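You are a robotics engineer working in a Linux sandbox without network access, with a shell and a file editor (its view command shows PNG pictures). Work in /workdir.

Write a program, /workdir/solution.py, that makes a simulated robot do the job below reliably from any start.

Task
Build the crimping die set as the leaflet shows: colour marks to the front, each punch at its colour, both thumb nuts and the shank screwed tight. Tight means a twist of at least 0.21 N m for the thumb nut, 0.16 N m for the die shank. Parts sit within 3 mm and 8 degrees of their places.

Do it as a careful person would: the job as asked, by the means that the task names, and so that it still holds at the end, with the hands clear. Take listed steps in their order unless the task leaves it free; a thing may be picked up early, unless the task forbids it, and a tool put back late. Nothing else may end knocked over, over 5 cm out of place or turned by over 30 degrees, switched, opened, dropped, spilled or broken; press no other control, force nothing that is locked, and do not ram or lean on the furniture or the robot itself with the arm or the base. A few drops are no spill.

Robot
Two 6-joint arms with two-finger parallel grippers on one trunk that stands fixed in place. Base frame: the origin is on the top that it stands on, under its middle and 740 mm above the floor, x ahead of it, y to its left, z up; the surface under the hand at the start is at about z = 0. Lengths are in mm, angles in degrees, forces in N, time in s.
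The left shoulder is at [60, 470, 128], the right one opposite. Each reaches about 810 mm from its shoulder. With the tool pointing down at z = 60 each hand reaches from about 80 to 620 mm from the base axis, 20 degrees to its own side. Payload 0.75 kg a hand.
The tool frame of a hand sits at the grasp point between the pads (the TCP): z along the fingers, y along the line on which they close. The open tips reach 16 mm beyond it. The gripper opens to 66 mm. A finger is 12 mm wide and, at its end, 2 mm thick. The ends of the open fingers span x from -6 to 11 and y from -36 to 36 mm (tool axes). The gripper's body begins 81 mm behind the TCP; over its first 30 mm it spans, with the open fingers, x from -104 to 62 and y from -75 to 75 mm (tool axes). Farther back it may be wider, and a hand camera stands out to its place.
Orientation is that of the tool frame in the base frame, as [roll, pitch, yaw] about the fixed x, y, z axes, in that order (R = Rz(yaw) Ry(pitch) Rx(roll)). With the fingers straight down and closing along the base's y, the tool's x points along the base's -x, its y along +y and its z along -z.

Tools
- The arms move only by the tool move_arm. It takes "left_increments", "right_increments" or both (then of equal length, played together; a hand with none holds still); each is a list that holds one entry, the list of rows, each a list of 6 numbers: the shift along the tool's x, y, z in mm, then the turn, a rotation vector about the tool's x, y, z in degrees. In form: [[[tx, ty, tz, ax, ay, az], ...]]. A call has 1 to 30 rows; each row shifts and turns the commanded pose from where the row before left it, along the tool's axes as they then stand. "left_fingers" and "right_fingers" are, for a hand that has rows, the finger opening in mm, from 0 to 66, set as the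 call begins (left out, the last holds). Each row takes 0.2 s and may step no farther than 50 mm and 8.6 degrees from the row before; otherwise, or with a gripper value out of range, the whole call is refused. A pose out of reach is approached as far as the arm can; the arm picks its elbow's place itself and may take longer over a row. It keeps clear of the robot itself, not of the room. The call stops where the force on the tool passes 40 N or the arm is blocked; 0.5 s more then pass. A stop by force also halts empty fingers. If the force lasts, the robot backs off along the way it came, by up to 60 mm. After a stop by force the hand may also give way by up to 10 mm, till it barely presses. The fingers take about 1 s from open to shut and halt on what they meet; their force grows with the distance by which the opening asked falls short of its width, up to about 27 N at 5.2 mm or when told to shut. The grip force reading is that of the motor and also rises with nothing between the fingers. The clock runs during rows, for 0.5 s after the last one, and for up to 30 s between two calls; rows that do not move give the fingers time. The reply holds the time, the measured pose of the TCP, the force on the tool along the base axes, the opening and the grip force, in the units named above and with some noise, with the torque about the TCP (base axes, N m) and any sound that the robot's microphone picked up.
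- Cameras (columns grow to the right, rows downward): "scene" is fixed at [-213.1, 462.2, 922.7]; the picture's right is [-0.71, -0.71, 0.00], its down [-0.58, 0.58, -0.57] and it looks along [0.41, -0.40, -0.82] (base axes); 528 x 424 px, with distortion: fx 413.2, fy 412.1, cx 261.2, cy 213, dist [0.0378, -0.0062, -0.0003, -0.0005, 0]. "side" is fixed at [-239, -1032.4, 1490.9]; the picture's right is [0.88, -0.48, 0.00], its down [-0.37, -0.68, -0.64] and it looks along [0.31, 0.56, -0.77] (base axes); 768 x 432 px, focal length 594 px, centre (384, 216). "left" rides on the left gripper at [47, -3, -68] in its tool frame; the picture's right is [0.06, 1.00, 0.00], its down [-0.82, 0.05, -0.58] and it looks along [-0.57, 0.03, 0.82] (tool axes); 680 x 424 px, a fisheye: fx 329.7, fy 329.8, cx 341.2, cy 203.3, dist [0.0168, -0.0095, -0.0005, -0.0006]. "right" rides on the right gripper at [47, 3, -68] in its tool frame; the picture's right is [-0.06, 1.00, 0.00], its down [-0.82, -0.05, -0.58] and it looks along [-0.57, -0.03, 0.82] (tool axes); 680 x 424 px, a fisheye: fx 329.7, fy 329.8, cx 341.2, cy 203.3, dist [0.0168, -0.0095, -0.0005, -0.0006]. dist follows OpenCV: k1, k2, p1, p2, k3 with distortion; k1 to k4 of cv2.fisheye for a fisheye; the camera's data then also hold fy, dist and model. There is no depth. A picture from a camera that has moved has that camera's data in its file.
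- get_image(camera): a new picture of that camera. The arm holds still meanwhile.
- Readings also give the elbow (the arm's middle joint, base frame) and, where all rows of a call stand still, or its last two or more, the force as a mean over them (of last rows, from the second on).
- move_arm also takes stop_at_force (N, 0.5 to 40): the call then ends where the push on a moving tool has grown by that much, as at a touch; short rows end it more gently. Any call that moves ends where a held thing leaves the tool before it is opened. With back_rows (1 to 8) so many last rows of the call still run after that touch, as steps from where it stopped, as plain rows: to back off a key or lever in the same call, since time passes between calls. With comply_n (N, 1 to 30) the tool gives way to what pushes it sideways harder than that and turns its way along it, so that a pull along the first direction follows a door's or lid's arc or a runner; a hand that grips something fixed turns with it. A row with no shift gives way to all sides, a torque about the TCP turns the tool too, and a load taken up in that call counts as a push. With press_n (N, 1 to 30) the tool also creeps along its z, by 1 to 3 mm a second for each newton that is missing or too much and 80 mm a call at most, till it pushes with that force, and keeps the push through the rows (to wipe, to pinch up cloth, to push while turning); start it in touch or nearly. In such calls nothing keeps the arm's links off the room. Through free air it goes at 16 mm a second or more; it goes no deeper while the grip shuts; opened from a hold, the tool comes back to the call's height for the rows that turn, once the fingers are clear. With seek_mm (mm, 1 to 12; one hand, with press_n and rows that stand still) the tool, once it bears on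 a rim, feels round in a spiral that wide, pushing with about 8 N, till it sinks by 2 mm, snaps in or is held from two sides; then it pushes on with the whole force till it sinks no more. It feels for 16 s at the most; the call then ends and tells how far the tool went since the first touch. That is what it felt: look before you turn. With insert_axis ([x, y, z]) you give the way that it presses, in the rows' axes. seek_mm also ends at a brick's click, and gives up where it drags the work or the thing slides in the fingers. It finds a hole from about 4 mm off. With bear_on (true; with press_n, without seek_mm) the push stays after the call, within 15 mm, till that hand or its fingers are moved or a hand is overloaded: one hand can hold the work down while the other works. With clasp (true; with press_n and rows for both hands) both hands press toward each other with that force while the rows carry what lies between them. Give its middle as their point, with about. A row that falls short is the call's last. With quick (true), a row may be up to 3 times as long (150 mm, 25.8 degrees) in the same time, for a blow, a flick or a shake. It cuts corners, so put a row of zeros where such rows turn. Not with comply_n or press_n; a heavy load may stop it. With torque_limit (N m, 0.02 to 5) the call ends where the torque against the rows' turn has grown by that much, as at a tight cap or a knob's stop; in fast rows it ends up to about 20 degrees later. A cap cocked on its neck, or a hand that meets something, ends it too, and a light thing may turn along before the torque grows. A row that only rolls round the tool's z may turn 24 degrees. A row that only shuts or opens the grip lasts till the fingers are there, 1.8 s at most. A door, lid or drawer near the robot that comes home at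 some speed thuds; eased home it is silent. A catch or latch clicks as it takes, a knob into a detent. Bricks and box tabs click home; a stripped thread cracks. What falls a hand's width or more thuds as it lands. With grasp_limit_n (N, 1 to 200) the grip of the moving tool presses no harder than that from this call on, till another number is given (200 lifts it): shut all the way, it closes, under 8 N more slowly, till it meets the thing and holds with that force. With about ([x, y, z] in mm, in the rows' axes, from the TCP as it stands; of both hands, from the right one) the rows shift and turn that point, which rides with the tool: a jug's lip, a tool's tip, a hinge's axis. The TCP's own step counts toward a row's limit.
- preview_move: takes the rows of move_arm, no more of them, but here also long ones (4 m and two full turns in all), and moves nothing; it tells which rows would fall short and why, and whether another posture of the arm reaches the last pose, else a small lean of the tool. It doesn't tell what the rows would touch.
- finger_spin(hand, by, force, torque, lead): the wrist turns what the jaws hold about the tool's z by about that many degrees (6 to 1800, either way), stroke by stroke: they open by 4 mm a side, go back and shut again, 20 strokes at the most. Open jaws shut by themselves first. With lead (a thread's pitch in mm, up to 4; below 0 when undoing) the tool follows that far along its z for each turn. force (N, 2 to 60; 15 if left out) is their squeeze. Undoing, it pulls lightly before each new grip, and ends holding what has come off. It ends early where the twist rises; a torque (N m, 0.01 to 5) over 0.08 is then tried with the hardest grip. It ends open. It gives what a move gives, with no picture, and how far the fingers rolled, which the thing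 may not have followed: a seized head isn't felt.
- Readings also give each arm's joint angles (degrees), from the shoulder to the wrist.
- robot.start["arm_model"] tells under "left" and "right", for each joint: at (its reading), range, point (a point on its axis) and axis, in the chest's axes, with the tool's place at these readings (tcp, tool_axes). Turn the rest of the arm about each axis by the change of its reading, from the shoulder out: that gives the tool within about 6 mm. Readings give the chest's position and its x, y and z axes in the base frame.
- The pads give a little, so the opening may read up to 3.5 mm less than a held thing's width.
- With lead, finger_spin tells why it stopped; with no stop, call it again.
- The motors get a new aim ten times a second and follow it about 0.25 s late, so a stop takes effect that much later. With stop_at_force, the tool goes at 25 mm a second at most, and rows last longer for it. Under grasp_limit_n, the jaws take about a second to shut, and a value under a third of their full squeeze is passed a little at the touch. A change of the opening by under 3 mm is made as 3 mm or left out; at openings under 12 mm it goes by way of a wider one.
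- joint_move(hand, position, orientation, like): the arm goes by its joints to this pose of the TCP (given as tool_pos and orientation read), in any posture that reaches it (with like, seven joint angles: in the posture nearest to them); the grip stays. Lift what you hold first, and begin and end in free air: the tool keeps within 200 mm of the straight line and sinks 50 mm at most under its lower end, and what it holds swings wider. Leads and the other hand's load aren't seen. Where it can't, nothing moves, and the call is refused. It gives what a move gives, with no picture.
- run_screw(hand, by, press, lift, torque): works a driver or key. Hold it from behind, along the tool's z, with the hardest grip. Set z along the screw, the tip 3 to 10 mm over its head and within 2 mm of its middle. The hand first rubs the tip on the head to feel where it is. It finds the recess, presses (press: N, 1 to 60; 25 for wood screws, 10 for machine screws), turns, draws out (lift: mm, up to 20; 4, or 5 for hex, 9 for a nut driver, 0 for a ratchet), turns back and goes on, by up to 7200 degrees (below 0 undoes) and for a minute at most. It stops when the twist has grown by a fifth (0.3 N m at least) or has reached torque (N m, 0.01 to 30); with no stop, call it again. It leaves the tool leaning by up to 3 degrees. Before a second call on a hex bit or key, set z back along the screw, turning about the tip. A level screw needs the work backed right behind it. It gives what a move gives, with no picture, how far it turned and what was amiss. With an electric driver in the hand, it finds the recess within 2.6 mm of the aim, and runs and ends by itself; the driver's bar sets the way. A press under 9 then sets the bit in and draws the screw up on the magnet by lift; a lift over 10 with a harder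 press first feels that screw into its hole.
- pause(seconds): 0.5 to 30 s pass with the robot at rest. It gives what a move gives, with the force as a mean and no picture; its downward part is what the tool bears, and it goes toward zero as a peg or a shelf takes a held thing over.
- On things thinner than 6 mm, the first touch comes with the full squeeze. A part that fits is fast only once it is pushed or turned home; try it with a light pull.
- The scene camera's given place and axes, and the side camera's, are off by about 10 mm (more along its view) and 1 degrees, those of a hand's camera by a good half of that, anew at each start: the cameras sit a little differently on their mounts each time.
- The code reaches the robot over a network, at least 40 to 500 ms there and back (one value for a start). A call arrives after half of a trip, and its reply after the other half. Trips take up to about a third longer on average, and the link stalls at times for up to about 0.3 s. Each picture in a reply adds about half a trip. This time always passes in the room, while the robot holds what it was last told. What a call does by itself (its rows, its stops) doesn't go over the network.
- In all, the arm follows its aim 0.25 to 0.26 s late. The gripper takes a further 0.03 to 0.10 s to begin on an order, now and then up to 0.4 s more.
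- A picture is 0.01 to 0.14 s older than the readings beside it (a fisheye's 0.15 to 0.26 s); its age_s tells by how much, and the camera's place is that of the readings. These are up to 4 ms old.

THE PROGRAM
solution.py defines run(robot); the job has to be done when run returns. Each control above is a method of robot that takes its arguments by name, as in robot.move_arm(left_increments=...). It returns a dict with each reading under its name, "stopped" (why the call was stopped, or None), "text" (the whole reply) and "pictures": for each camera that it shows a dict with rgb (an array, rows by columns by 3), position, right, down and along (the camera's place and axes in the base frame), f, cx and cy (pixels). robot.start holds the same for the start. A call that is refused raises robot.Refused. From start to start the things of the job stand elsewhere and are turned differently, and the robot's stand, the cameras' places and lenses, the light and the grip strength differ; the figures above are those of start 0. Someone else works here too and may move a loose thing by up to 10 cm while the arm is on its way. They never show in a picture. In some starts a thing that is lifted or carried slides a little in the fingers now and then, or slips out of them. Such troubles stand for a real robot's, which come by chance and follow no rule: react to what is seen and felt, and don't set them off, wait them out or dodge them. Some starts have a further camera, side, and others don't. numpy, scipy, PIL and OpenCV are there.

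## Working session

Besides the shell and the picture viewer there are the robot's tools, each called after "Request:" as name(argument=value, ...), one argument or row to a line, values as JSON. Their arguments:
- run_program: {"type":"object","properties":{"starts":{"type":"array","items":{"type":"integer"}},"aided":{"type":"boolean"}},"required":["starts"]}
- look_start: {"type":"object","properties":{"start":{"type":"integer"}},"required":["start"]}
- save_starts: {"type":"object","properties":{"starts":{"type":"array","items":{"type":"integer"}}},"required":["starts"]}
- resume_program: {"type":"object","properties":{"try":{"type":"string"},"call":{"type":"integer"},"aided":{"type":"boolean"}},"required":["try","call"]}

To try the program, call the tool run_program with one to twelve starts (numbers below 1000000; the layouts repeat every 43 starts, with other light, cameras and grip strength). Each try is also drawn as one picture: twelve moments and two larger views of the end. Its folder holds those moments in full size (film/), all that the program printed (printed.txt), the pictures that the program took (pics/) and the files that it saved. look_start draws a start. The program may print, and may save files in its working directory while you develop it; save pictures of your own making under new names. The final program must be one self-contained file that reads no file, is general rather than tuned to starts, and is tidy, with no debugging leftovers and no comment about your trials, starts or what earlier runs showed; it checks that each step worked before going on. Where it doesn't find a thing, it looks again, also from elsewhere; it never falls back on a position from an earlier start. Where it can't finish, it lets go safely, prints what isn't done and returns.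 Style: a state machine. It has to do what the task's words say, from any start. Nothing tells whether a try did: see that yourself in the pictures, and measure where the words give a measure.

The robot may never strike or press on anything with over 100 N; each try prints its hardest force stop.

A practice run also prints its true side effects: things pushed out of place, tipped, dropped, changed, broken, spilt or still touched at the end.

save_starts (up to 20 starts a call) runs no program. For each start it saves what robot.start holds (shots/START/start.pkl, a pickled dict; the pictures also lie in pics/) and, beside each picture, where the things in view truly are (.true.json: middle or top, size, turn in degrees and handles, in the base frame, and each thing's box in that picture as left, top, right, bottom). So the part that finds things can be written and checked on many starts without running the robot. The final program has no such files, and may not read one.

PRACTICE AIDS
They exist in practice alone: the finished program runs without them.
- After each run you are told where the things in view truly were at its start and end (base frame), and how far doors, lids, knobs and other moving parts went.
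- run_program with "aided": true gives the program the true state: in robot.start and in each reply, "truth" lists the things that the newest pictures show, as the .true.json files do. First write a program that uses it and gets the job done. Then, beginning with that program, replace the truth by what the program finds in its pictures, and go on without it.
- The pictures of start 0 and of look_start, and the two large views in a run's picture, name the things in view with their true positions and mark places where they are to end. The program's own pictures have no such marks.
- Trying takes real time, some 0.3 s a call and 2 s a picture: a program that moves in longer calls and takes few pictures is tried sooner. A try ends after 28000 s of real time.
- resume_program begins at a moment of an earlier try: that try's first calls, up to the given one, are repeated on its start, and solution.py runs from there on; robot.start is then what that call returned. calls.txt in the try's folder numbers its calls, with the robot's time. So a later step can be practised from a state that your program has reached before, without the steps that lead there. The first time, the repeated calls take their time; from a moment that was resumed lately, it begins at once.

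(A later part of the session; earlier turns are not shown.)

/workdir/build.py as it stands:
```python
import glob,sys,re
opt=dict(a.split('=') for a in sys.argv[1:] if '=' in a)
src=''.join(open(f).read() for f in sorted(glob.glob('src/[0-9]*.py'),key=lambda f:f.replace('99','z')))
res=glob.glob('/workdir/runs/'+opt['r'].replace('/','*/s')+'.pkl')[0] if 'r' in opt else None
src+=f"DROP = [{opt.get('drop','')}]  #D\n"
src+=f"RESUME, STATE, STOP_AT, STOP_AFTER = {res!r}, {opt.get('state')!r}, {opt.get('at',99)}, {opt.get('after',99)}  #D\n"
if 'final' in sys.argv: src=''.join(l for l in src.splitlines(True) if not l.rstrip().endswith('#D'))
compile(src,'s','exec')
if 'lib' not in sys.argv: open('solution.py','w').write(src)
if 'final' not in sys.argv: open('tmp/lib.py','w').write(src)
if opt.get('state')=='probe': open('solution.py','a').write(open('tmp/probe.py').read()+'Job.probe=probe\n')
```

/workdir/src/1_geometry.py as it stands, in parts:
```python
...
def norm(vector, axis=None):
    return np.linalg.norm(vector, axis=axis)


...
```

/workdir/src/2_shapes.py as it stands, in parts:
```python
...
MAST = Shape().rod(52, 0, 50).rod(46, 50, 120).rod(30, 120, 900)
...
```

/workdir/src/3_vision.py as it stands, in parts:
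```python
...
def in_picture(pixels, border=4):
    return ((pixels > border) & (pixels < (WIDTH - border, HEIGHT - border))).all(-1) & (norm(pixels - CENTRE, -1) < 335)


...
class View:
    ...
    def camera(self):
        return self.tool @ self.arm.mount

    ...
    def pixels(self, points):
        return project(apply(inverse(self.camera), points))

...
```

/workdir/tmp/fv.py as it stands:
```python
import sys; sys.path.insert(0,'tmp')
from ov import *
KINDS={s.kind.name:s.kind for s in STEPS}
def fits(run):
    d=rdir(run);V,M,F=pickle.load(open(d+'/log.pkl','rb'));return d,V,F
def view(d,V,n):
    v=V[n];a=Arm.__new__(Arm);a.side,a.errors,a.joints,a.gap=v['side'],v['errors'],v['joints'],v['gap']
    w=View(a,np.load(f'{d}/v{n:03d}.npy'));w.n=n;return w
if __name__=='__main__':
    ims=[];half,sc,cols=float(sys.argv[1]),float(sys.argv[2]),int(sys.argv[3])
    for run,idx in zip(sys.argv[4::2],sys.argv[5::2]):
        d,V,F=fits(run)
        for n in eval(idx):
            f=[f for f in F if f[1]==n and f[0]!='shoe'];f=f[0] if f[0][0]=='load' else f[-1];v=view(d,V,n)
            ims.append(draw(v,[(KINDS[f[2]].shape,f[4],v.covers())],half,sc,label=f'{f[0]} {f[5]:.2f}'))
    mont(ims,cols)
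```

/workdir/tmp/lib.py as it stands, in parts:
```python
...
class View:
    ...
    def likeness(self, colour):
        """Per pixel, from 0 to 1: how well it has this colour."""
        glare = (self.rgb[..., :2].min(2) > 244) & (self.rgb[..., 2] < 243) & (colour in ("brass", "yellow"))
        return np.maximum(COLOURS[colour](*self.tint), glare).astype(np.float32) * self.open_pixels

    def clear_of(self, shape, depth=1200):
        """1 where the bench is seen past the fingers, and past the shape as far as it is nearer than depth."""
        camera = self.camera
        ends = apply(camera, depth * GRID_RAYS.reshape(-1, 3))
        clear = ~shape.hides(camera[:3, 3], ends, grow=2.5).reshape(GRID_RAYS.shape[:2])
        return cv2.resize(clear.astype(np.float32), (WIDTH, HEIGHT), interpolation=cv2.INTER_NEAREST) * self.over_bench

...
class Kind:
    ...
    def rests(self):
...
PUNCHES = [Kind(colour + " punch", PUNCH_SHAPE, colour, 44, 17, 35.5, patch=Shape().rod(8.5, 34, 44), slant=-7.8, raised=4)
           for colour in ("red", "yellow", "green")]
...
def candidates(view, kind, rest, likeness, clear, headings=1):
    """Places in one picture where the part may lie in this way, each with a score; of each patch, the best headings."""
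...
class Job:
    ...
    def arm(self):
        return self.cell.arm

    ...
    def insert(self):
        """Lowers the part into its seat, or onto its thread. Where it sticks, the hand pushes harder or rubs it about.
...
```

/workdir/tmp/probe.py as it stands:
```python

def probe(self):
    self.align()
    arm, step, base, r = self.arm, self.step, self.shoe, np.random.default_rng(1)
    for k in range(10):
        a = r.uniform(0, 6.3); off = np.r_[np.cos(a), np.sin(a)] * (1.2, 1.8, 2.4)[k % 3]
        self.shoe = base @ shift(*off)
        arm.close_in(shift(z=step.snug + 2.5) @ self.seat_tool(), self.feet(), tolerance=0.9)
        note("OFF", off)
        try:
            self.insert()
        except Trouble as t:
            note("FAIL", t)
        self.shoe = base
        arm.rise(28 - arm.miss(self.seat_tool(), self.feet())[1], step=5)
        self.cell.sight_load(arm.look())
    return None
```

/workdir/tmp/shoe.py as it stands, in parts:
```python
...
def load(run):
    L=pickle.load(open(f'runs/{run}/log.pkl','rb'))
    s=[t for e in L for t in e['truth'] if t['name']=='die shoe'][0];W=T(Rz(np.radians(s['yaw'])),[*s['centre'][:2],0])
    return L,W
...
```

```bash
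cd /workdir && cp solution.py /tmp/sol_before.py && python build.py final && cmp solution.py /tmp/sol_before.py && echo "solution.py = final build of src"; cp src/*.py tmp/src_048/; for d in runs/*; do n=$(find $d -type f | wc -l); [ $n -gt 0 ] && echo -n "${d#runs/}:$n "; done | tr ' ' '\n' | tail -12 | tr '\n' ' '; echo; cat src/4b_finder.py | sed -n 1,135p
```

```text
solution.py = final build of src
040_start6:367 040_start7:374 040_start8:311 041_start6:13 042_start10:352 042_start11:352 042_start12:373 042_start13:342 042_start14:249 042_start15:185 043_start14:35 044_start11:31 
# ---------------------------------------------------------------- finding things

CHANCE = np.random.default_rng(0)
MAP_CELL, MAP_CORNER = 4.0, np.array([-120.0, -700.0])
MAP_POINTS = np.dstack([*np.meshgrid(np.arange(-120, 840, MAP_CELL), np.arange(-700, 700, MAP_CELL), indexing="ij"), np.zeros((240, 350))])


def bare_table(views):
    """Maps of the table: how often each cell was seen bare, and how often it was seen at all."""
    bare, seen = np.zeros((2, *MAP_POINTS.shape[:2]), np.float32)
    for view in map(copy, views):
        pixels = view.pixels(MAP_POINTS)
        shown = in_picture(pixels) * sample(view.open_pixels, pixels) * (norm(MAP_POINTS - view.camera[:3, 3], 2) < 700)
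        bare += shown * sample(view.likeness("table"), pixels)
        seen += shown
    return bare, seen


def find_leaflet(bare, seen):
    """The leaflet's pose: a rectangle of its size where the table is never seen, with bare table around it."""
    table = np.where(seen > 0.5, np.minimum(bare, 1), 0.5).astype(np.float32)
    offsets = np.dstack(np.meshgrid(np.arange(-15, 36), np.arange(-65, 66), indexing="ij")) * MAP_CELL
    best = -np.inf, None
    for yaw in range(-30, 31, 2):
        back, along = np.moveaxis(offsets @ rotation((0, 0, yaw))[:2, :2], -1, 0)
        inside = (back > 0) & (back < 70) & (abs(along) < LEAFLET_WIDTH / 2)
        around = (back > -24) & (back < 70) & (abs(along) < LEAFLET_WIDTH / 2 + 24) & ~inside
        score = cv2.matchTemplate(table, (around / around.sum() - inside / inside.sum()).astype(np.float32), cv2.TM_CCORR)
        cell = np.unravel_index(score.argmax(), score.shape)
        best = max(best, (score[cell], on_table(*MAP_CORNER + MAP_CELL * np.add(cell, (15, 65)), yaw)), key=lambda option: option[0])
    return best[1] if best[0] > 0.5 else None


def doubt_of(kind, lateral):
    return lateral, lateral, 1.2 + kind.raised / 2, 0.6, 0.6, 8


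def share_shown(view, clear, patch, place):
    pixels = view.pixels(apply(place, np.vstack(patch.corners)))
    return (in_picture(pixels) * sample(clear, pixels)).mean()


def marks_agree(view, plate):
    """How much more the punch plate's marks look as they should with this pose than turned about."""
    def agreement(place):
        spots = view.pixels(apply(place, [(x, -16.5, 12) for x in (-PUNCH_PITCH, 0, PUNCH_PITCH)]))
        return sum(sample(view.likeness(kind.colour), spot[None])[0] for kind, spot in zip(PUNCHES, spots))

    return agreement(plate) - agreement(plate @ about_z(180))


def fit_lying(view, kind, rest, place, covers):
    """Fits a part that lies about at this place; where its ends differ, it is tried both ways round."""
    fit = view.fit(rest.shape, place, covers, doubt_of(kind, 6), (3, 2, 1.5, 1.2, 1.2))
    if max(rest.yaws) < 180:
        return fit
    other = view.fit(rest.shape, fit.pose @ about_z(180), covers, doubt_of(kind, 6), (3, 2, 1.5, 1.2, 1.2))
    if kind is PUNCH_PLATE and rest.name == "upright" and abs(agreement := marks_agree(view, fit.pose)) > 0.5:
        return fit if agreement > 0 else other
    return max(fit, other, key=lambda option: option.support)


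def candidates(view, kind, rest, likeness, clear, headings=1):
    """Places in one picture where the part may lie in this way, each with a score; of each patch, the best headings."""
    height = rest.patch.bounds[..., 2].mean()
    for middle, size, area in view.blobs(likeness, 25)[:12]:
        x, y, _ = view.ground(middle, height)
        expected = cv2.contourArea(cv2.convexHull(view.pixels(np.vstack(rest.patch.corners) + (x, y, 0)).astype(np.float32)))
        if not 0.2 * expected < area < 12 * expected or norm(view.camera[:3, 3] - (x, y, 0)) > 620:
            continue
        reach = int(np.clip(size * (0.5 if area < 1.3 * expected else 1), 5, 70))
        options = [view.overlap(likeness, rest.patch, on_table(x, y, yaw), reach, clear) for yaw in rest.yaws if yaw < 180 or not kind.period]
        for score, place in sorted(options, key=lambda option: -option[0])[:headings]:
            if score > 0.35:
                fit = fit_lying(view, kind, rest, view.overlap(likeness, rest.patch, place, 3, clear)[1], view.covers())
                yield Part(kind, rest, levelled(fit.pose), score=score * fit.support * min(1.0, share_shown(view, clear, rest.patch, fit.pose) + 0.2))


class Inspection:
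    """Near pictures of a part's surroundings from several sides, to tell just how the part lies."""

    def __init__(self, kind, views, known, lookalikes):
        self.kind, self.views, self.known = kind, views, known
        self.clears = [view.clear_of(lookalikes) for view in views]
        self.likenesses = [view.likeness(kind.colour) * clear for view, clear in zip(views, self.clears)]
        self.sights = [(view, view.covers() + known) for view in views]

    def clears_at(self, point):
        return [clear * view.clear_of(self.known, norm(point - view.camera[:3, 3]) - 20) for view, clear in zip(self.views, self.clears)]

    def score(self, part, clears):
        """How well the edges and the colour of a supposed part agree with all the pictures."""
        scores, weights = [], []
        for (view, covers), likeness, clear in zip(self.sights, self.likenesses, clears):
            colour, place = view.overlap(likeness * clear, part.rest.patch, part.place, 6, clear)
            fits = [view.fit(part.rest.shape, start, covers, (2, 2, 1.5, 1, 1, 3), (3, 2, 1.5, 1.2)) for start in (part.place, place)]
            scores.append(np.sqrt(max(colour, 0.1)) * max(fit.support for fit in fits))
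            weights.append(fits[0].count)
        return np.dot(scores, weights) / (sum(weights) + 20)

    def on_table(self, point):
        """The part in each of its usual ways to lie on the table, about this point."""
        clears = self.clears_at(point)
        for view, likeness, clear in zip(self.views, self.likenesses, clears):
            near = np.float32(likeness * clear * (norm(view.ground(PIXELS, 10) - point, 2) < 75))
            for rest in self.kind.rests:
                for part in candidates(view, self.kind, rest, near, clear, 6):
                    part.score = self.score(part, clears)
                    yield part

    def seated(self, seats):
        """The part in about one of these poses."""
        for seat in seats:
            fit = fit_edges(self.sights, self.kind.shape, seat, (1.5, 1.5, 2, 2, 2, 3), (4, 3, 2, 1.5, 1.2, 1.2))
            part = lying_as(self.kind, fit.pose)
            part.score = fit.support * fit.count / (fit.count + 20)
            yield part

    def coloured_spots(self, point, reach):
        """Up to three spots in the room about the point that have the part's colour in all pictures that show them."""
        across = np.arange(-reach, reach + 1, 5.0)
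        grid = np.stack(np.meshgrid(point[0] + across, point[1] + across, np.arange(4, 140, 5.0), indexing="ij"), -1)
        hits, shown = np.zeros((2, *grid.shape[:3]))
        for view, likeness, clear in zip(self.views, self.likenesses, self.clears):
            pixels, hidden = view.pixels(grid), self.known.hides(view.camera[:3, 3], grid.reshape(-1, 3)).reshape(shown.shape)
            visible = in_picture(pixels) * sample(clear, pixels) * ~hidden
            hits, shown = hits + visible * sample(likeness, pixels), shown + visible
        density = gaussian_filter(ramp(hits / (shown + 0.6), 0.45, 0.7), 1.4)
        for _ in range(3):
            if density.max() > 0.04:
                spot = grid.reshape(-1, 3)[density.argmax()]
                near = norm(grid - spot, 3) < 26
                yield np.average(grid[near], axis=0, weights=density[near] ** 2)
                density[near] = 0
```

```bash
cd /workdir && find runs/0[0-3]*_start* -maxdepth 1 \( -name 'v[0-9][0-9][0-9].npy' -o -name 's[0-9]*.pkl' \) -delete; du -sh runs; python build.py after=4
```

```text
2.6G	runs
```

Request:
run_program(
  starts=[30,29,26],
  aided=true,
)

```text
start 30: the program ran to its end; ended at 828 s after 304 calls; force stops 0; side effects: none; picture: runs/049_start30/film.png
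truly, at the start (base frame, mm): die shoe middle [215.0, -123.0, 63.0], turned 128.0 degrees; anvil middle [176.0, 378.0, 12.0], turned -142.0 degrees; strip guide middle [130.0, 283.0, 10.0], turned -117.0 degrees; stop post middle [342.0, 337.0, 20.0], turned 13.0 degrees; die spring middle [504.0, -83.0, 25.0], turned 1.0 degrees; guide bush middle [196.0, 58.0, 14.0], turned -125.0 degrees; strip guide middle [287.0, 251.0, 10.0], turned -162.0 degrees; stop post middle [410.0, 173.0, 20.0], turned 34.0 degrees; die spring middle [452.0, 75.0, 25.0], turned 88.0 degrees; guide bush middle [348.0, 53.0, 14.0], turned 155.0 degrees; punch plate middle [523.0, 291.0, 6.0], turned -62.0 degrees; wire punch middle [248.0, -438.0, 26.0], turned -106.0 degrees; sleeve punch middle [271.0, -357.0, 26.0], turned -106.0 degrees; trim punch middle [260.0, -398.0, 26.0], turned -106.0 degrees; top plate middle [418.0, -166.0, 11.0], turned -82.0 degrees; thumb nut middle [422.0, -334.0, 8.0], turned 123.0 degrees
truly, at the end (base frame, mm): die shoe middle [215.0, -123.0, 63.0], turned 128.0 degrees; anvil middle [176.0, 378.0, 12.0], turned -142.0 degrees; strip guide middle [130.0, 283.0, 10.0], turned -117.0 degrees; stop post middle [342.0, 337.0, 20.0], turned 13.0 degrees; die spring middle [504.0, -83.0, 25.0], turned 1.0 degrees; guide bush middle [196.0, 58.0, 14.0], turned -125.0 degrees; strip guide middle [287.0, 251.0, 10.0], turned -162.0 degrees; stop post middle [410.0, 173.0, 20.0], turned 34.0 degrees; die spring middle [452.0, 75.0, 25.0], turned 88.0 degrees; guide bush middle [348.0, 53.0, 14.0], turned 155.0 degrees; punch plate middle [523.0, 291.0, 6.0], turned -62.0 degrees; wire punch middle [248.0, -438.0, 26.0], turned -106.0 degrees; sleeve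 punch middle [271.0, -357.0, 26.0], turned -106.0 degrees; trim punch middle [260.0, -398.0, 26.0], turned -106.0 degrees; top plate middle [418.0, -166.0, 11.0], turned -82.0 degrees; thumb nut middle [422.0, -334.0, 8.0], turned 123.0 degrees
search: the red punch was not found
search: the red punch was not found
search: the red punch was not found
search: the red punch was not found
search: the red punch was not found
Not done: anvil, strip guide, strip guide, stop post, stop post, spring, spring, guide bush, guide bush, punch plate, red punch, yellow punch, green punch, top plate, thumb nut, thumb nut, shank

start 29: the program ran to its end; ended at 1553 s after 1073 calls; force stops 0; side effects: none; picture: runs/049_start29/film.png
truly, at the start (base frame, mm): die shoe middle [234.0, -89.0, 63.0], turned 83.0 degrees; anvil middle [97.0, 216.0, 12.0], turned -176.0 degrees; strip guide middle [391.0, 218.0, 10.0], turned -88.0 degrees; stop post middle [349.0, 254.0, 20.0], turned -118.0 degrees; die spring middle [259.0, 195.0, 25.0], turned 118.0 degrees; guide bush middle [457.0, 336.0, 14.0], turned 17.0 degrees; strip guide middle [142.0, 354.0, 10.0], turned 168.0 degrees; stop post middle [326.0, 10.0, 20.0], turned -69.0 degrees; die spring middle [305.0, 65.0, 25.0], turned -6.0 degrees; guide bush middle [331.0, 193.0, 14.0], turned 123.0 degrees; punch plate middle [399.0, 31.0, 6.0], turned -92.0 degrees; wire punch middle [154.0, -325.0, 26.0], turned -73.0 degrees; sleeve punch middle [130.0, -245.0, 26.0], turned -73.0 degrees; trim punch middle [142.0, -285.0, 26.0], turned -73.0 degrees; top plate middle [404.0, -235.0, 11.0], turned -101.0 degrees; thumb nut middle [232.0, -276.0, 8.0], turned -85.0 degrees
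truly, at the end (base frame, mm): die shoe middle [235.0, -84.0, 63.0], turned 83.0 degrees; anvil middle [234.0, -84.0, 34.0], turned -97.0 degrees; strip guide middle [197.0, -80.0, 32.0], turned -96.0 degrees; stop post middle [229.0, -132.0, 42.0], turned -178.0 degrees; die spring middle [225.0, -160.0, 47.0], turned 173.0 degrees; guide bush middle [225.0, -159.0, 86.0], turned 38.0 degrees; strip guide middle [272.0, -89.0, 32.0], turned -96.0 degrees; stop post middle [241.0, -36.0, 42.0], turned -33.0 degrees; die spring middle [244.0, -9.0, 47.0], turned -52.0 degrees; guide bush middle [244.0, -9.0, 86.0], turned 121.0 degrees; punch plate middle [234.0, -84.0, 83.0], turned 83.0 degrees; wire punch middle [230.0, -108.0, 77.0], turned -65.0 degrees; sleeve punch middle [234.0, -84.0, 77.0], turned -69.0 degrees; trim punch middle [237.0, -61.0, 77.0], turned -52.0 degrees; top plate middle [235.0, -85.0, 110.0], turned -98.0 degrees; thumb nut middle [244.0, -9.0, 117.0], turned -66.0 degrees
approach: the left arm was stopped on its way
approach: the left arm was stopped on its way
approach: the left arm was stopped on its way
approach: the left arm was stopped
tighten: the fingers did not close on the thumb nut
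Not done: thumb nut, thumb nut, shank

start 26: the program ran to its end; ended at 2365 s after 1508 calls; force stops 0; side effects: none; picture: runs/049_start26/film.png
truly, at the start (base frame, mm): die shoe middle [277.0, 48.0, 63.0], turned 160.0 degrees; anvil middle [398.0, 246.0, 12.0], turned 68.0 degrees; strip guide middle [417.0, -100.0, 10.0], turned -34.0 degrees; stop post middle [127.0, 297.0, 20.0], turned 90.0 degrees; die spring middle [230.0, 343.0, 25.0], turned 165.0 degrees; guide bush middle [311.0, 182.0, 14.0], turned 162.0 degrees; strip guide middle [347.0, -159.0, 10.0], turned -118.0 degrees; stop post middle [449.0, 353.0, 20.0], turned 152.0 degrees; die spring middle [182.0, 220.0, 25.0], turned 137.0 degrees; guide bush middle [341.0, 233.0, 14.0], turned 177.0 degrees; punch plate middle [473.0, 53.0, 6.0], turned -110.0 degrees; wire punch middle [224.0, -228.0, 26.0], turned -104.0 degrees; sleeve punch middle [244.0, -147.0, 26.0], turned -104.0 degrees; trim punch middle [234.0, -188.0, 26.0], turned -104.0 degrees; top plate middle [480.0, -235.0, 11.0], turned -90.0 degrees; thumb nut middle [386.0, -255.0, 8.0], turned -90.0 degrees
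truly, at the end (base frame, mm): die shoe middle [277.0, 48.0, 63.0], turned 160.0 degrees; anvil middle [277.0, 48.0, 34.0], turned 160.0 degrees; strip guide middle [290.0, 83.0, 32.0], turned -20.0 degrees; stop post middle [231.0, 64.0, 42.0], turned -20.0 degrees; die spring middle [347.0, 22.0, 47.0], turned 158.0 degrees; guide bush middle [348.0, 21.0, 86.0], turned 160.0 degrees; stop post middle [322.0, 31.0, 42.0], turned 163.0 degrees; die spring middle [205.0, 73.0, 47.0], turned 175.0 degrees; guide bush middle [205.0, 73.0, 86.0], turned 150.0 degrees; punch plate middle [277.0, 47.0, 83.0], turned 160.0 degrees; trim punch middle [255.0, 55.0, 77.0], turned 11.0 degrees; top plate middle [277.0, 47.0, 110.0], turned 160.0 degrees; thumb nut middle [205.0, 74.0, 117.0], turned -178.0 degrees; thumb nut middle [348.0, 21.0, 117.0], turned 163.0 degrees; die shank middle [277.0, 47.0, 129.0], turned 55.0 degrees; punch block middle [235.0, -187.0, 15.0], turned -103.0 degrees
lift: the right arm was stopped
lift: the right arm was stopped
recover: the right arm was stopped
approach: the top plate lies otherwise than planned
The die set is built.
```

```bash
cd /workdir; grep -v '^calib\|^shoe\|^fingers' runs/049_start30/notes.txt | cut -c1-220 | head -60; for s in 29 26; do echo "--- $s"; grep -B3 '^STOPPED' runs/049_start$s/notes.txt | cut -c1-330; done
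```

```text
== survey t=0 calls=0
front [23.4 41.7 41.6 42.4 37.  40.  34.6 23.4 29.8 21.   0.  38.4 27.7 29.  37.  25.2]
found anvil upright 0.89 [173.4 378.2   0.5] 38.34
found spring upright 0.86 [449.5  75.9   0.1] 0.00
found top plate upright 0.84 [ 416.1 -164.4   -0.5] 97.68
found stop post upright 0.84 [339.7 339.   -0.3] 0.00
found spring upright 0.83 [502.  -82.4   0.3] -0.00
found thumb nut upright 0.82 [ 420.5 -333.5    0.3] 0.00
found stop post upright 0.80 [408.7 172.2  -0.3] 0.00
found thumb nut upright 0.77 [ 346.6 -323.2    0.3] 0.00
found punch plate upright 0.76 [520.7 293.3   1.4] -62.09
found strip guide upright 0.74 [127.7 284.1  -0.4] 62.54
found strip guide upright 0.71 [284.7 253.1  -0.1] 17.49
found green punch upright 0.71 [ 258.9 -397.4   -0.9] 0.00
found guide bush upright 0.70 [346.9  53.3   0.1] 0.00
found guide bush upright 0.69 [194.4  58.1   0.2] -0.00
found yellow punch upright 0.67 [ 270.2 -356.8    0.1] 0.00
found shank upright 0.60 [ 407.9 -405.    -0. ] -0.00
memory 375
== choose t=148 calls=71
== search t=148 calls=71
on shoe red punch [32, 33, 34, 35, 36] []
TROUBLE the red punch was not found
== recover t=317 calls=118
== choose t=321 calls=119
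== search t=321 calls=119
on shoe red punch [53, 54, 55, 56, 57] []
TROUBLE the red punch was not found
== recover t=444 calls=164
== choose t=448 calls=165
== search t=448 calls=165
on shoe red punch [74, 75, 76, 77, 78] []
TROUBLE the red punch was not found
== recover t=574 calls=211
== choose t=578 calls=212
== search t=578 calls=212
on shoe red punch [95, 96, 97, 98, 99] []
TROUBLE the red punch was not found
== recover t=701 calls=257
== choose t=705 calls=258
== search t=705 calls=258
on shoe red punch [116, 117, 118, 119, 120] []
TROUBLE the red punch was not found
--- 29
== choose t=312 calls=181
plan strip guide upright [139.5 356. ] left 34.90 None [268.3 -92.8  22. ] [ -67.3   49.6   47.9   -5.7   73.7 -149.7]
== approach t=312 calls=181
STOPPED left move_arm stopped in row 18 (left hand): the arm was blocked (arm near the robot's body); the commanded pose is now the measured one []
--
== choose t=320 calls=184
plan strip guide upright [139.5 356. ] left 34.90 None [268.3 -92.8  22. ] [ -67.3   49.6   47.9   -5.7   73.7 -149.7]
== approach t=320 calls=184
STOPPED left move_arm None ["left hand out of reach, approached as far as the arm can: row 3 (row 3: the arm would meet the robot's body; short by 9.0 mm and 0.0 degrees)"]
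--
== choose t=326 calls=187
plan strip guide upright [139.5 356. ] left 40.47 None [268.3 -92.8  22. ] [-66.2  44.5  58.4 -10.8  61.7  34.1]
== approach t=326 calls=187
STOPPED left move_arm None ["left hand out of reach, approached as far as the arm can: row 28 (row 28: the arm would meet the robot's body; short by 11.0 mm and 0.0 degrees)"]
--
plan strip guide upright [139.5 356. ] left 45.09 upright [106.   0.   0.] [-73.1  27.7  95.6 -29.8  54.4 -86.4]
== approach t=336 calls=190
  part 46 strip guide upright 0.89 0.93 95 [-0.1  1.7  0.4  0.2  0.1 -0.6]
STOPPED left move_arm None ["left hand out of reach, approached as far as the arm can: row 1 (row 1: the arm would meet the robot's body; short by 9.0 mm and 1.0 degrees)"]
--
  shoe 162 1.00 31 [-0.3 -0.2  0.1  0.   0.1  0.1]
  seated 162 thumb nut 0.81 48 [ 0.5  0.5  0.6 -0.6  0.5]
  regrip 1.05 -4.36 29.70 [-0.9 -2.5  0.7]
STOPPED right move_arm stopped in row 3 (right hand): the torque grew by the amount asked; the commanded pose is now the measured one []
--- 26
   lower g1.0/7.7:2 g0.4/4.5:2 g0.2/1.6:2 g0.3/-0.6:1
  gap [2.5 6.4 5.  1.4 1.3 3. ] 15.50 16.85 27.00 [ 0.9 -0.2  2.5  0.1  0.4  0.6]
== lift t=976 calls=694
STOPPED right move_arm stopped in row 1 (right hand): the held thing left the tool; the commanded pose is now the measured one []
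--
   lower g1.4/15.7:1 g1.2/8.7:1 g1.1/3.7:1 g1.0/0.4:1
  gap [2.8 8.1 4.4 1.1 0.6 3.2] 45.50 46.00 26.90 [-0.3  2.5  0.4 -0.1  0.3  0.6]
== lift t=1164 calls=840
STOPPED right move_arm stopped in row 1 (right hand): the held thing left the tool; the commanded pose is now the measured one []
TROUBLE the right arm was stopped
== recover t=1166 calls=842
STOPPED right move_arm stopped in row 2 (right hand): the held thing left the tool; the commanded pose is now the measured one []
--
  shoe 172 0.65 265 [-0.   0.   0.  -0.1 -0.   0. ]
  seated 172 thumb nut 0.78 40 [-0.8 -0.6  0.  -0.1 -0.5]
  regrip 1.48 1.30 30.00 [ 2.1 -3.9  0.1]
STOPPED left move_arm stopped in row 3 (left hand): the torque grew by the amount asked; the commanded pose is now the measured one []
--
  shoe 193 0.62 72 [-0.1 -0.5  0.5  0.   0.1 -0.3]
  seated 193 thumb nut 0.71 48 [ 0.2 -0.2  1.6  0.6  0.6]
  regrip 1.13 -2.01 30.00 [ 0.8 -1.8  3.1]
STOPPED left move_arm stopped in row 30 (left hand): the torque grew by the amount asked; the commanded pose is now the measured one []
--
  shoe 211 0.65 243 [ 0.2 -0.3 -0.1 -0.2 -0.  -0.1]
  seated 211 shank 0.49 82 [ 0.1  0.4  1.3 -0.5 -0.2]
  regrip 1.17 0.19 25.20 [ 1.9 -3.3  3.6]
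STOPPED left move_arm stopped in row 24 (left hand): the torque grew by the amount asked; the commanded pose is now the measured one []
```

```bash
cd /workdir && cat tmp/vs.py | head -20; sed -n 135,220p src/4b_finder.py; cat src/3b_colour.py; python - <<'E'
import sys; sys.path.insert(0,'tmp')
from fv import *
d,V,F=fits('049_start30')
for n in range(0,53):
    v=view(d,V,n);p=v.pixels(np.array([[248,-438,43.]]))[0]
    if in_picture(p,5): print(n,v.arm.side,p.round(),round(norm(v.camera[:3,3]-(248,-438,43))),end='; ')
E
```

```text
import sys,cv2,numpy as np,pickle,glob
# usage: vs.py run cols scale box idx
run,cols,sc=sys.argv[1],int(sys.argv[2]),float(sys.argv[3]);x0,y0,x1,y1=eval(sys.argv[4]);idx=eval(sys.argv[5])
d=glob.glob(f'runs/{run}*')[0];V=pickle.load(open(d+'/log.pkl','rb'))[0];ims=[]
for i in idx:
    im=np.ascontiguousarray(np.load(f'{d}/v{i:03d}.npy')[y0:y1,x0:x1,::-1][::-1,::-1]);im=cv2.resize(im,None,fx=sc,fy=sc,interpolation=cv2.INTER_CUBIC if sc>1 else cv2.INTER_AREA)
    cv2.putText(im,f"{i} {V[i]['side'][0]} {V[i]['tag']}",(5,18),0,0.55,(0,255,255),2);ims.append(im)
while len(ims)%cols: ims.append(ims[0]*0)
cv2.imwrite('tmp/a.png',np.vstack([np.hstack(ims[i:i+cols]) for i in range(0,len(ims),cols)]))

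    def tumbled(self, point, reach):
        """The part turned any way, at the spots that have its colour, so that it rests on the table or on something."""
        def merit(fit):
            return fit.support * fit.count / (fit.count + 40)

        kind = self.kind
        centred = shift(z=-kind.height / 2)
        shape, patch = kind.shape.moved(centred), (kind.patch or kind.shape).moved(centred)
        for spot in self.coloured_spots(point, reach):
            clears = self.clears_at(spot)
            colours = [(view, likeness * clear, clear) for view, likeness, clear in zip(self.views, self.likenesses, clears)]
            places = [shift(*spot) @ turn @ shift(*-patch.bounds.mean((0, 1))) for turn in all_turns(kind)]
            places.sort(key=lambda place: -sum(view.overlap(likeness, patch, place, 8, clear)[0] for view, likeness, clear in colours))
            fits = [fit_edges(self.sights, shape, place, (6, 6, 6, 15, 15, 15), (9, 7, 5, 4, 3, 2)) for place in places[:90]]
            for spread in (3.0, 2.0):
                fits = sorted(fits, key=merit)[-8:]
                fits += [fit_edges(self.sights, shape, fit.pose @ untwist(jolt), (4, 4, 4, 8, 8, 8), (5, 4, 3, 2, 1.5, 1.5))
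                         for fit in fits for jolt in spread * CHANCE.normal(size=(6, 6)) * (1, 1, 1, 2.5, 2.5, 2.5)]
            for fit in sorted(fits, key=merit)[-8:]:
                surface = apply(fit.pose, np.vstack(shape.corners + [shape.edges[:, :3]]))
                if -4 < min(self.known.clearance(surface), surface[:, 2].min()) < 5:
                    part = lying_as(kind, fit.pose @ centred)
                    part.score = self.score(part, clears) - 0.05
                    yield part


def all_turns(kind):
    """Orientations spread over all the ways in which a part can be turned."""
    slants = np.degrees(np.arccos(np.linspace(1, 0 if kind.reversible else -1, 60)))
    return [about_z(137.5 * i) @ about_y(slant) @ about_z(spin) for i, slant in enumerate(slants) for spin in range(0, kind.period or 1, 30)]


def lying_as(kind, placed):
    """The part with this pose: upright if it nearly is, or else askew."""
    if kind.reversible and placed[2, 2] < 0:
        placed = placed @ shift(z=kind.height) @ about_y(180)
    if placed[2, 2] > 0.985:
        middle = shift(z=kind.height / 2)
        return Part(kind, kind.rests[0], levelled(placed @ middle) @ inverse(kind.rests[0].part @ middle))
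    place = shift(*apply(placed, (0, 0, kind.height / 2))[:2])
    return Part(kind, kind.rest("askew", inverse(place) @ placed), place)


def colour_evidence(part, views, likenesses, clears):
    """How well the part's colour is seen at its place, over all pictures that show the place; None if none does."""
    scores, weights = [], []
    for view, likeness, clear in zip(views, likenesses, clears):
        if share_shown(view, clear, part.rest.patch, part.place) > 0.7:
            scores.append(view.overlap(likeness, part.rest.patch, part.place, 6, clear)[0])
            weights.append(norm(view.camera[:3, 3] - part.place[:3, 3]) ** -3)
    return np.average(scores, weights=weights) if scores else None


def clash(a, b):
    """Whether two supposed parts take up the same room."""
    if {a.kind, b.kind} in [{RACK, punch} for punch in PUNCHES]:
        return False
    return any(p.shape.clearance(apply(q.pose, [(0, 0, z * q.kind.height) for z in (0.2, 0.5, 0.8)])) < 1.5 for p, q in ((a, b), (b, a)))


def find_parts(views, kinds, fixtures, any_way=()):
    """All parts of these kinds that the pictures show on the table, the surest first; those in any_way may have fallen over."""
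    clears = [view.clear_of(fixtures) for view in views]
    found = []
    for colour in dict.fromkeys(kind.colour for kind in kinds):
        likenesses = [view.likeness(colour) * clear for view, clear in zip(views, clears)]
        for kind in (kind for kind in kinds if kind.colour == colour):
            for rest in kind.rests if kind in any_way or kind is SHANK else kind.rests[:1]:
                seen = [part for view, likeness, clear in zip(views, likenesses, clears) for part in candidates(view, kind, rest, likeness, clear)]
                distinct = []
                for part in sorted(seen, key=lambda part: -part.score):
                    if part.score > 0.15 and all(apart(part.place, other.place) > 12 for other in distinct):
                        distinct.append(part)
                for part in distinct:
                    evidence = colour_evidence(part, views, likenesses, clears) or 0.3
                    part.score = np.sqrt(part.score * evidence) * (1 if rest.name == "upright" or kind is SHANK else 0.93)
                found += distinct
    chosen = []
    for part in sorted(found, key=lambda part: -part.score):
        if part.score > 0.3 and not any(clash(part, other) for other in chosen):
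            chosen.append(part)
    return chosen


    @cached_property
    def open_pixels(self):
        """1 where the picture shows something other than the fingers or the lens's dark corners."""
        directions = GRID_RAYS.reshape(-1, 3)
        hidden = fingers(self.gap).moved(inverse(self.arm.mount)).hides(np.zeros(3), 300 * directions, grow=0.8)
        clear = (~hidden & (directions[:, 2] > 0.53)).reshape(GRID_RAYS.shape[:2])
        return cv2.resize(clear.astype(np.float32), (WIDTH, HEIGHT), interpolation=cv2.INTER_NEAREST)

    @cached_property
    def over_bench(self):
        """1 where an open pixel's ray ends within the working area."""
        x, y, _ = np.moveaxis(self.ground(project(GRID_RAYS)), -1, 0)
        inside = ((x > -130) & (x < 820) & (abs(y) < 700)).astype(np.float32)
        return cv2.resize(inside, (WIDTH, HEIGHT), interpolation=cv2.INTER_NEAREST) * self.open_pixels

    @cached_property
    def tint(self):
        """Per pixel: brightness, saturation and hue, with the table as the reference for light and white."""
        red, green, blue = np.moveaxis(np.log(cv2.GaussianBlur(self.rgb.astype(np.float32), (0, 0), 0.7) + 6), -1, 0)
        tint = np.dstack([green, red - green, blue - green])
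        bench = tint[::3, ::3][self.over_bench[::3, ::3] > 0]
        brown = bench[(bench[:, 1] - bench[:, 2] > 0.12) & (bench[:, 0] > 3.3)]
        table = np.median(brown if len(brown) else tint.reshape(-1, 3), axis=0)
        bright, red, blue = np.moveaxis(tint - table + np.float32(TABLE_TINT), -1, 0)
        return bright.copy(), np.hypot(red, blue), np.degrees(np.arctan2(red, -blue))

    def likeness(self, colour):
        """Per pixel, from 0 to 1: how well it has this colour."""
        glare = (self.rgb[..., :2].min(2) > 244) & (self.rgb[..., 2] < 243) & (colour in ("brass", "yellow"))
        return np.maximum(COLOURS[colour](*self.tint), glare).astype(np.float32) * self.open_pixels

    def clear_of(self, shape, depth=1200):
        """1 where the bench is seen past the fingers, and past the shape as far as it is nearer than depth."""
        camera = self.camera
        ends = apply(camera, depth * GRID_RAYS.reshape(-1, 3))
        clear = ~shape.hides(camera[:3, 3], ends, grow=2.5).reshape(GRID_RAYS.shape[:2])
        return cv2.resize(clear.astype(np.float32), (WIDTH, HEIGHT), interpolation=cv2.INTER_NEAREST) * self.over_bench

    def silhouette(self, shape, place, origin, size):
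        """The shape drawn into a window of the picture."""
        image = np.zeros(size[::-1], np.uint8)
        relative = inverse(self.camera) @ place
        for corners in shape.corners:
            outline = cv2.convexHull(((project(apply(relative, corners)) - origin) * 8).astype(np.int32))
            cv2.fillConvexPoly(image, outline, 1, shift=3)
        return image

    def overlap(self, likeness, shape, place, reach, clear=None):
        """Slides a lying shape by up to reach pixels to where it covers the colour best; gives the score and the pose."""
        pixels = self.pixels(apply(place, np.vstack(shape.corners)))
        rim = int(np.clip(0.2 * np.ptp(pixels, axis=0).min(), 3, 10))
        low, high = np.floor(pixels.min(0) - rim - 1).astype(int), np.ceil(pixels.max(0) + rim + 1).astype(int)
        if (high - low).max() > 900:
            return 0.0, place
        inside = self.silhouette(shape, place, low, high - low)
        around = cv2.dilate(inside, np.ones((2 * rim + 1,) * 2, np.uint8)) - inside
        size, middle = tuple((high - low + 2 * reach).tolist()), tuple((low + high - 1) / 2)
        window = np.float32([[1, 0, reach - low[0]], [0, 1, reach - low[1]]])
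        colour, seen = (cv2.warpAffine(image, window, size) for image in (likeness, self.open_pixels if clear is None else clear))
        hit, spill, shown = (cv2.matchTemplate(image, mask.astype(np.float32), cv2.TM_CCORR)
                             for image, mask in ((colour, inside), (colour, around), (seen, inside)))
        score = hit / (np.maximum(shown, 0.6 * inside.sum()) + spill + 1)
        _, best, _, at = cv2.minMaxLoc(score)
        height = np.vstack(shape.corners)[:, 2].mean() + place[2, 3]
        before, after = self.ground(np.array([middle, np.add(middle, at) - reach]), height)
        return best, shift(*(after - before)) @ place

    def contrast(self, colour, shape, place):
        """How much more of the colour there is just inside a shape's outline than just outside it."""
        inside = self.silhouette(shape, place, (0, 0), (WIDTH, HEIGHT))
        depth = cv2.distanceTransform(inside, cv2.DIST_L2, 3) - cv2.distanceTransform(1 - inside, cv2.DIST_L2, 3)
        likeness = self.likeness(colour)
        inner, outer = ((abs(depth - middle) < 3) * self.open_pixels for middle in (6, -6))
        return (likeness * inner).sum() / (inner.sum() + 1) - (likeness * outer).sum() / (outer.sum() + 1)

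    def blobs(self, likeness, least):
        """Middle, half size and area of the coloured patches, largest first."""
        _, _, stats, middles = cv2.connectedComponentsWithStats((likeness > 0.5).astype(np.uint8))
        found = [(middle, max(box[2:4]) // 2, box[4]) for box, middle in zip(stats[1:], middles[1:]) if box[4] >= least]
        return sorted(found, key=lambda blob: -blob[2])


def ramp(values, start, end):
    return np.clip((values - start) / (end - start), 0, 1)


def band(values, low, high, soft):
    return ramp(values, low - soft, low + soft) * ramp(values, high + soft, high - soft)


def steel(bright, saturation, hue):
    return ramp(saturation, 0.19, 0.12) * ramp(bright, -0.45, -0.2)


def black(bright, saturation, hue):
    return np.maximum(ramp(saturation, 0.22, 0.16) * ramp(bright, 0.0, -0.2), ramp(saturation, 0.5, 0.4) * ramp(bright, -0.8, -1.05))


TABLE_TINT = (0, 0.19, -0.19)
COLOURS = {
    "table": lambda bright, saturation, hue: band(saturation, 0.17, 0.36, 0.02) * band(hue, 25, 65, 3) * ramp(bright, -0.9, -0.7),
    "wood": lambda bright, saturation, hue: band(saturation, 0.34, 0.62, 0.03) * band(hue, 27, 48, 3) * ramp(bright, -0.7, -0.5),
    "shoe": lambda bright, saturation, hue: band(saturation, 0.12, 0.36, 0.03) * band(hue, -135, -100, 8) * ramp(bright, -0.8, -0.5),
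    "blue": lambda bright, saturation, hue: ramp(saturation, 0.28, 0.42) * band(hue, -172, -128, 6),
    "orange": lambda bright, saturation, hue: ramp(saturation, 0.48, 0.62) * band(hue, 27, 62, 3),
    "brass": lambda bright, saturation, hue: ramp(saturation, 0.42, 0.58) * band(hue, 4, 27, 3),
    "red": lambda bright, saturation, hue: ramp(saturation, 0.22, 0.36) * band(hue, 68, 102, 4),
    "yellow": lambda bright, saturation, hue: ramp(saturation, 0.2, 0.32) * band(hue, -10, 16, 3) * ramp(bright, -0.35, 0),
    "green": lambda bright, saturation, hue: ramp(saturation, 0.2, 0.32) * band(hue, -72, -28, 5),
    "steel": steel,
    "black": black,
    "black and steel": lambda *tint: np.minimum(steel(*tint) + black(*tint), 1),
}


0 right [248. 119.] 322; 4 right [599. 223.] 474; 5 right [603. 206.] 464; 6 right [624. 194.] 484; 7 right [556. 111.] 373; 8 left [ 62. 372.] 872; 11 left [ 20. 215.] 698; 17 left [268. 202.] 690; 18 left [309. 277.] 546; 19 left [314. 229.] 575; 20 left [453. 272.] 489; 21 left [436. 224.] 555; 22 left [500. 207.] 523; 26 right [37. 69.] 356; 28 right [344. 318.] 514; 30 right [555. 227.] 455; 31 right [608. 296.] 380; 33 right [267. 271.] 505; 34 right [615. 170.] 425; 35 left [458. 258.] 495; 36 left [387. 276.] 509; 37 right [213.  76.] 221; 40 right [535. 406.] 503; 41 right [586. 336.] 421; 42 right [598. 320.] 412; 43 right [621. 308.] 438; 44 right [600. 201.] 309; 
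```

```bash
cd /workdir && cat > tmp/t37.py <<'E'
import sys; sys.path.insert(0,'tmp')
from fv import *
d,V,F=fits('049_start30');ims=[]
for n in (0,7,37,44):
    v=view(d,V,n);p=v.pixels(np.array([[248,-438,43.]]))[0].round().astype(int)
    im=cv2.getRectSubPix(v.rgb,(140,110),(float(p[0]),float(p[1])))[...,::-1]
    lk=cv2.getRectSubPix(v.likeness('red'),(140,110),(float(p[0]),float(p[1])))
    b,s,h=v.tint
    print(n,v.rgb[p[1]-1:p[1]+2,p[0]-1:p[0]+2].mean((0,1)).round(),[np.median(x[p[1]-3:p[1]+4,p[0]-3:p[0]+4]).round(2) for x in (b,s,h)],np.median(v.rgb.reshape(-1,3),0))
    k=PUNCHES[0];cl=v.clear_of(MAST)
    print('   ',[(c.place[:2,3].round(),round(float(c.score),2)) for c in candidates(v,k,k.rests[0],v.likeness('red')*cl,cl)])
    ims.append(np.vstack([cv2.resize(im,None,fx=2,fy=2),cv2.resize(np.dstack([lk*255]*3).astype(np.uint8),None,fx=2,fy=2)]))
cv2.imwrite('tmp/a.png',np.hstack(ims))
E
python tmp/t37.py
```

```text
0 [255. 213. 164.] [np.float32(0.37), np.float32(0.23), np.float32(22.8)] [156. 125. 100.]
    []
7 [253. 230. 173.] [np.float32(0.3), np.float32(0.22), np.float32(2.25)] [195. 158. 130.]
    []
37 [254. 194. 188.] [np.float32(0.19), np.float32(0.17), np.float32(99.16)] [168. 129. 102.]
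    []
44 [245. 163. 156.] [np.float32(0.05), np.float32(0.33), np.float32(91.59)] [182. 140. 108.]
    [(array([ 252., -436.]), 0.06)]
```

View /workdir/tmp/a.png

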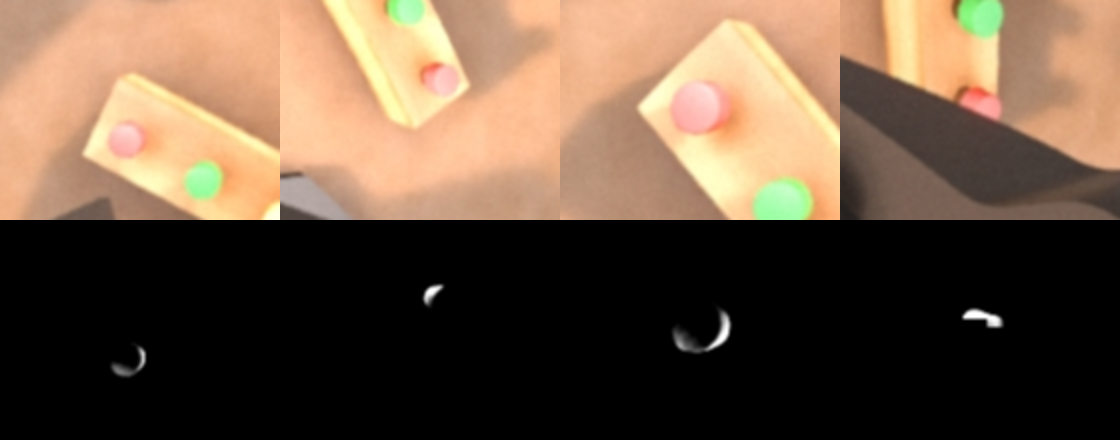

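Request:
save_starts(
  starts=[30,73,116,159,44,46,48,50,52,54,56,58,60,62,64,66,68,70,72,74],
)

```text
shots/30: start.pkl, pics/000_scene.true.json, pics/000_right.true.json, pics/000_left.true.json, pics/000_side.true.json
shots/73: start.pkl, pics/000_scene.true.json, pics/000_right.true.json, pics/000_left.true.json, pics/000_side.true.json
shots/116: start.pkl, pics/000_scene.true.json, pics/000_right.true.json, pics/000_left.true.json, pics/000_side.true.json
shots/159: start.pkl, pics/000_scene.true.json, pics/000_right.true.json, pics/000_left.true.json, pics/000_side.true.json
shots/44: start.pkl, pics/000_scene.true.json, pics/000_right.true.json, pics/000_left.true.json, pics/000_side.true.json
shots/46: start.pkl, pics/000_scene.true.json, pics/000_right.true.json, pics/000_left.true.json, pics/000_side.true.json
shots/48: start.pkl, pics/000_scene.true.json, pics/000_right.true.json, pics/000_left.true.json, pics/000_side.true.json
shots/50: start.pkl, pics/000_scene.true.json, pics/000_right.true.json, pics/000_left.true.json, pics/000_side.true.json
shots/52: start.pkl, pics/000_scene.true.json, pics/000_right.true.json, pics/000_left.true.json, pics/000_side.true.json
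shots/54: start.pkl, pics/000_scene.true.json, pics/000_right.true.json, pics/000_left.true.json, pics/000_side.true.json
shots/56: start.pkl, pics/000_scene.true.json, pics/000_right.true.json, pics/000_left.true.json, pics/000_side.true.json
shots/58: start.pkl, pics/000_scene.true.json, pics/000_right.true.json, pics/000_left.true.json, pics/000_side.true.json
shots/60: start.pkl, pics/000_scene.true.json, pics/000_right.true.json, pics/000_left.true.json, pics/000_side.true.json
shots/62: start.pkl, pics/000_scene.true.json, pics/000_right.true.json, pics/000_left.true.json, pics/000_side.true.json
shots/64: start.pkl, pics/000_scene.true.json, pics/000_right.true.json, pics/000_left.true.json, pics/000_side.true.json
shots/66: start.pkl, pics/000_scene.true.json, pics/000_right.true.json, pics/000_left.true.json, pics/000_side.true.json
shots/68: start.pkl, pics/000_scene.true.json, pics/000_right.true.json, pics/000_left.true.json, pics/000_side.true.json
shots/70: start.pkl, pics/000_scene.true.json, pics/000_right.true.json, pics/000_left.true.json, pics/000_side.true.json
shots/72: start.pkl, pics/000_scene.true.json, pics/000_right.true.json, pics/000_left.true.json, pics/000_side.true.json
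shots/74: start.pkl, pics/000_scene.true.json, pics/000_right.true.json, pics/000_left.true.json, pics/000_side.true.json
```

Request:
save_starts(
  starts=[87,89,91,93,95,97,99,101,103,105,107,109,111,113,115,117,130,132,134,136],
)

```text
shots/87: start.pkl, pics/000_scene.true.json, pics/000_right.true.json, pics/000_left.true.json, pics/000_side.true.json
shots/89: start.pkl, pics/000_scene.true.json, pics/000_right.true.json, pics/000_left.true.json, pics/000_side.true.json
shots/91: start.pkl, pics/000_scene.true.json, pics/000_right.true.json, pics/000_left.true.json, pics/000_side.true.json
shots/93: start.pkl, pics/000_scene.true.json, pics/000_right.true.json, pics/000_left.true.json, pics/000_side.true.json
shots/95: start.pkl, pics/000_scene.true.json, pics/000_right.true.json, pics/000_left.true.json, pics/000_side.true.json
shots/97: start.pkl, pics/000_scene.true.json, pics/000_right.true.json, pics/000_left.true.json, pics/000_side.true.json
shots/99: start.pkl, pics/000_scene.true.json, pics/000_right.true.json, pics/000_left.true.json, pics/000_side.true.json
shots/101: start.pkl, pics/000_scene.true.json, pics/000_right.true.json, pics/000_left.true.json, pics/000_side.true.json
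shots/103: start.pkl, pics/000_scene.true.json, pics/000_right.true.json, pics/000_left.true.json, pics/000_side.true.json
shots/105: start.pkl, pics/000_scene.true.json, pics/000_right.true.json, pics/000_left.true.json, pics/000_side.true.json
shots/107: start.pkl, pics/000_scene.true.json, pics/000_right.true.json, pics/000_left.true.json, pics/000_side.true.json
shots/109: start.pkl, pics/000_scene.true.json, pics/000_right.true.json, pics/000_left.true.json, pics/000_side.true.json
shots/111: start.pkl, pics/000_scene.true.json, pics/000_right.true.json, pics/000_left.true.json, pics/000_side.true.json
shots/113: start.pkl, pics/000_scene.true.json, pics/000_right.true.json, pics/000_left.true.json, pics/000_side.true.json
shots/115: start.pkl, pics/000_scene.true.json, pics/000_right.true.json, pics/000_left.true.json, pics/000_side.true.json
shots/117: start.pkl, pics/000_scene.true.json, pics/000_right.true.json, pics/000_left.true.json, pics/000_side.true.json
shots/130: start.pkl, pics/000_scene.true.json, pics/000_right.true.json, pics/000_left.true.json, pics/000_side.true.json
shots/132: start.pkl, pics/000_scene.true.json, pics/000_right.true.json, pics/000_left.true.json, pics/000_side.true.json
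shots/134: start.pkl, pics/000_scene.true.json, pics/000_right.true.json, pics/000_left.true.json, pics/000_side.true.json
shots/136: start.pkl, pics/000_scene.true.json, pics/000_right.true.json, pics/000_left.true.json, pics/000_side.true.json
```

```bash
cd /workdir && ls shots | tr '\n' ' '; ls shots/30 shots/30/pics; python -c "
import json,glob
print(json.load(open(glob.glob('shots/30/pics/*right.true.json')[0])))" | cut -c1-700; sed -n 1,30p src/3_vision.py | head -5; grep -n "^class View" -A22 src/3_vision.py
```

```text
0 1 10 101 103 105 107 109 11 111 113 115 116 117 12 13 130 132 134 136 14 15 159 16 17 18 19 2 20 21 22 23 24 25 3 30 4 44 46 48 5 50 52 54 56 58 6 60 62 64 66 68 7 70 72 73 74 8 87 89 9 91 93 95 97 99 shots/30:
pics
start.pkl

shots/30/pics:
000_left.json
000_left.png
000_left.true.json
000_right.json
000_right.png
000_right.true.json
000_scene.json
000_scene.png
000_scene.true.json
000_side.json
000_side.png
000_side.true.json
{'time_s': 0.0, 'things': [{'name': 'die shoe', 'centre': [215.0, -123.0, 63.0], 'size': [220.0, 104.0, 125.0], 'yaw': 128.0, 'tilt': 0, 'foot_top_z': [0.0, 125.0], 'box': [443, -163, 707, 100]}, {'name': 'anvil', 'centre': [176.0, 378.0, 12.0], 'size': [70.0, 20.0, 24.0], 'yaw': -142.0, 'tilt': 0, 'foot_top_z': [0.0, 24.0]}, {'name': 'strip guide', 'centre': [130.0, 283.0, 10.0], 'size': [52.0, 14.0, 19.0], 'yaw': -117.0, 'tilt': 0, 'foot_top_z': [0.0, 19.0]}, {'name': 'stop post', 'centre': [342.0, 337.0, 20.0], 'size': [14.0, 14.0, 40.0], 'yaw': 13.0, 'tilt': 0, 'foot_top_z': [0.0, 40.0]}, {'name': 'die spring', 'centre': [504.0, -83.0, 25.0], 'size': [30.0, 30.0, 50.0], 'yaw': 1.0, 'tilt
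# ---------------------------------------------------------------- the hand cameras

WIDTH, HEIGHT = 680, 424
FOCAL, CENTRE = np.array([329.7, 329.8]), np.array([341.2, 203.3])
DISTORTION = np.array([-0.0006, -0.0005, -0.0095, 0.0168, 1.0])
85:class View:
86-    """A picture from a hand camera, with the joint angles at which it was taken."""
87-
88-    def __init__(self, arm, rgb):
89-        self.arm, self.rgb, self.joints, self.gap = arm, rgb, arm.joints, arm.gap
90-        self.correction = np.eye(4)         # of the hand's place, by what the picture shows
91-
92-    @property
93-    def tool(self):
94-        return self.correction @ self.arm.tool_at(self.joints)
95-
96-    @property
97-    def camera(self):
98-        return self.tool @ self.arm.mount
99-
100-    @cached_property
101-    def lab(self):
102-        lab = cv2.cvtColor(self.rgb.astype(np.float32) / 255, cv2.COLOR_RGB2Lab) * np.float32([1, 1.3, 1.3])
103-        return cv2.GaussianBlur(lab, (0, 0), 0.7)
104-
105-    def pixels(self, points):
106-        return project(apply(inverse(self.camera), points))
107-
```

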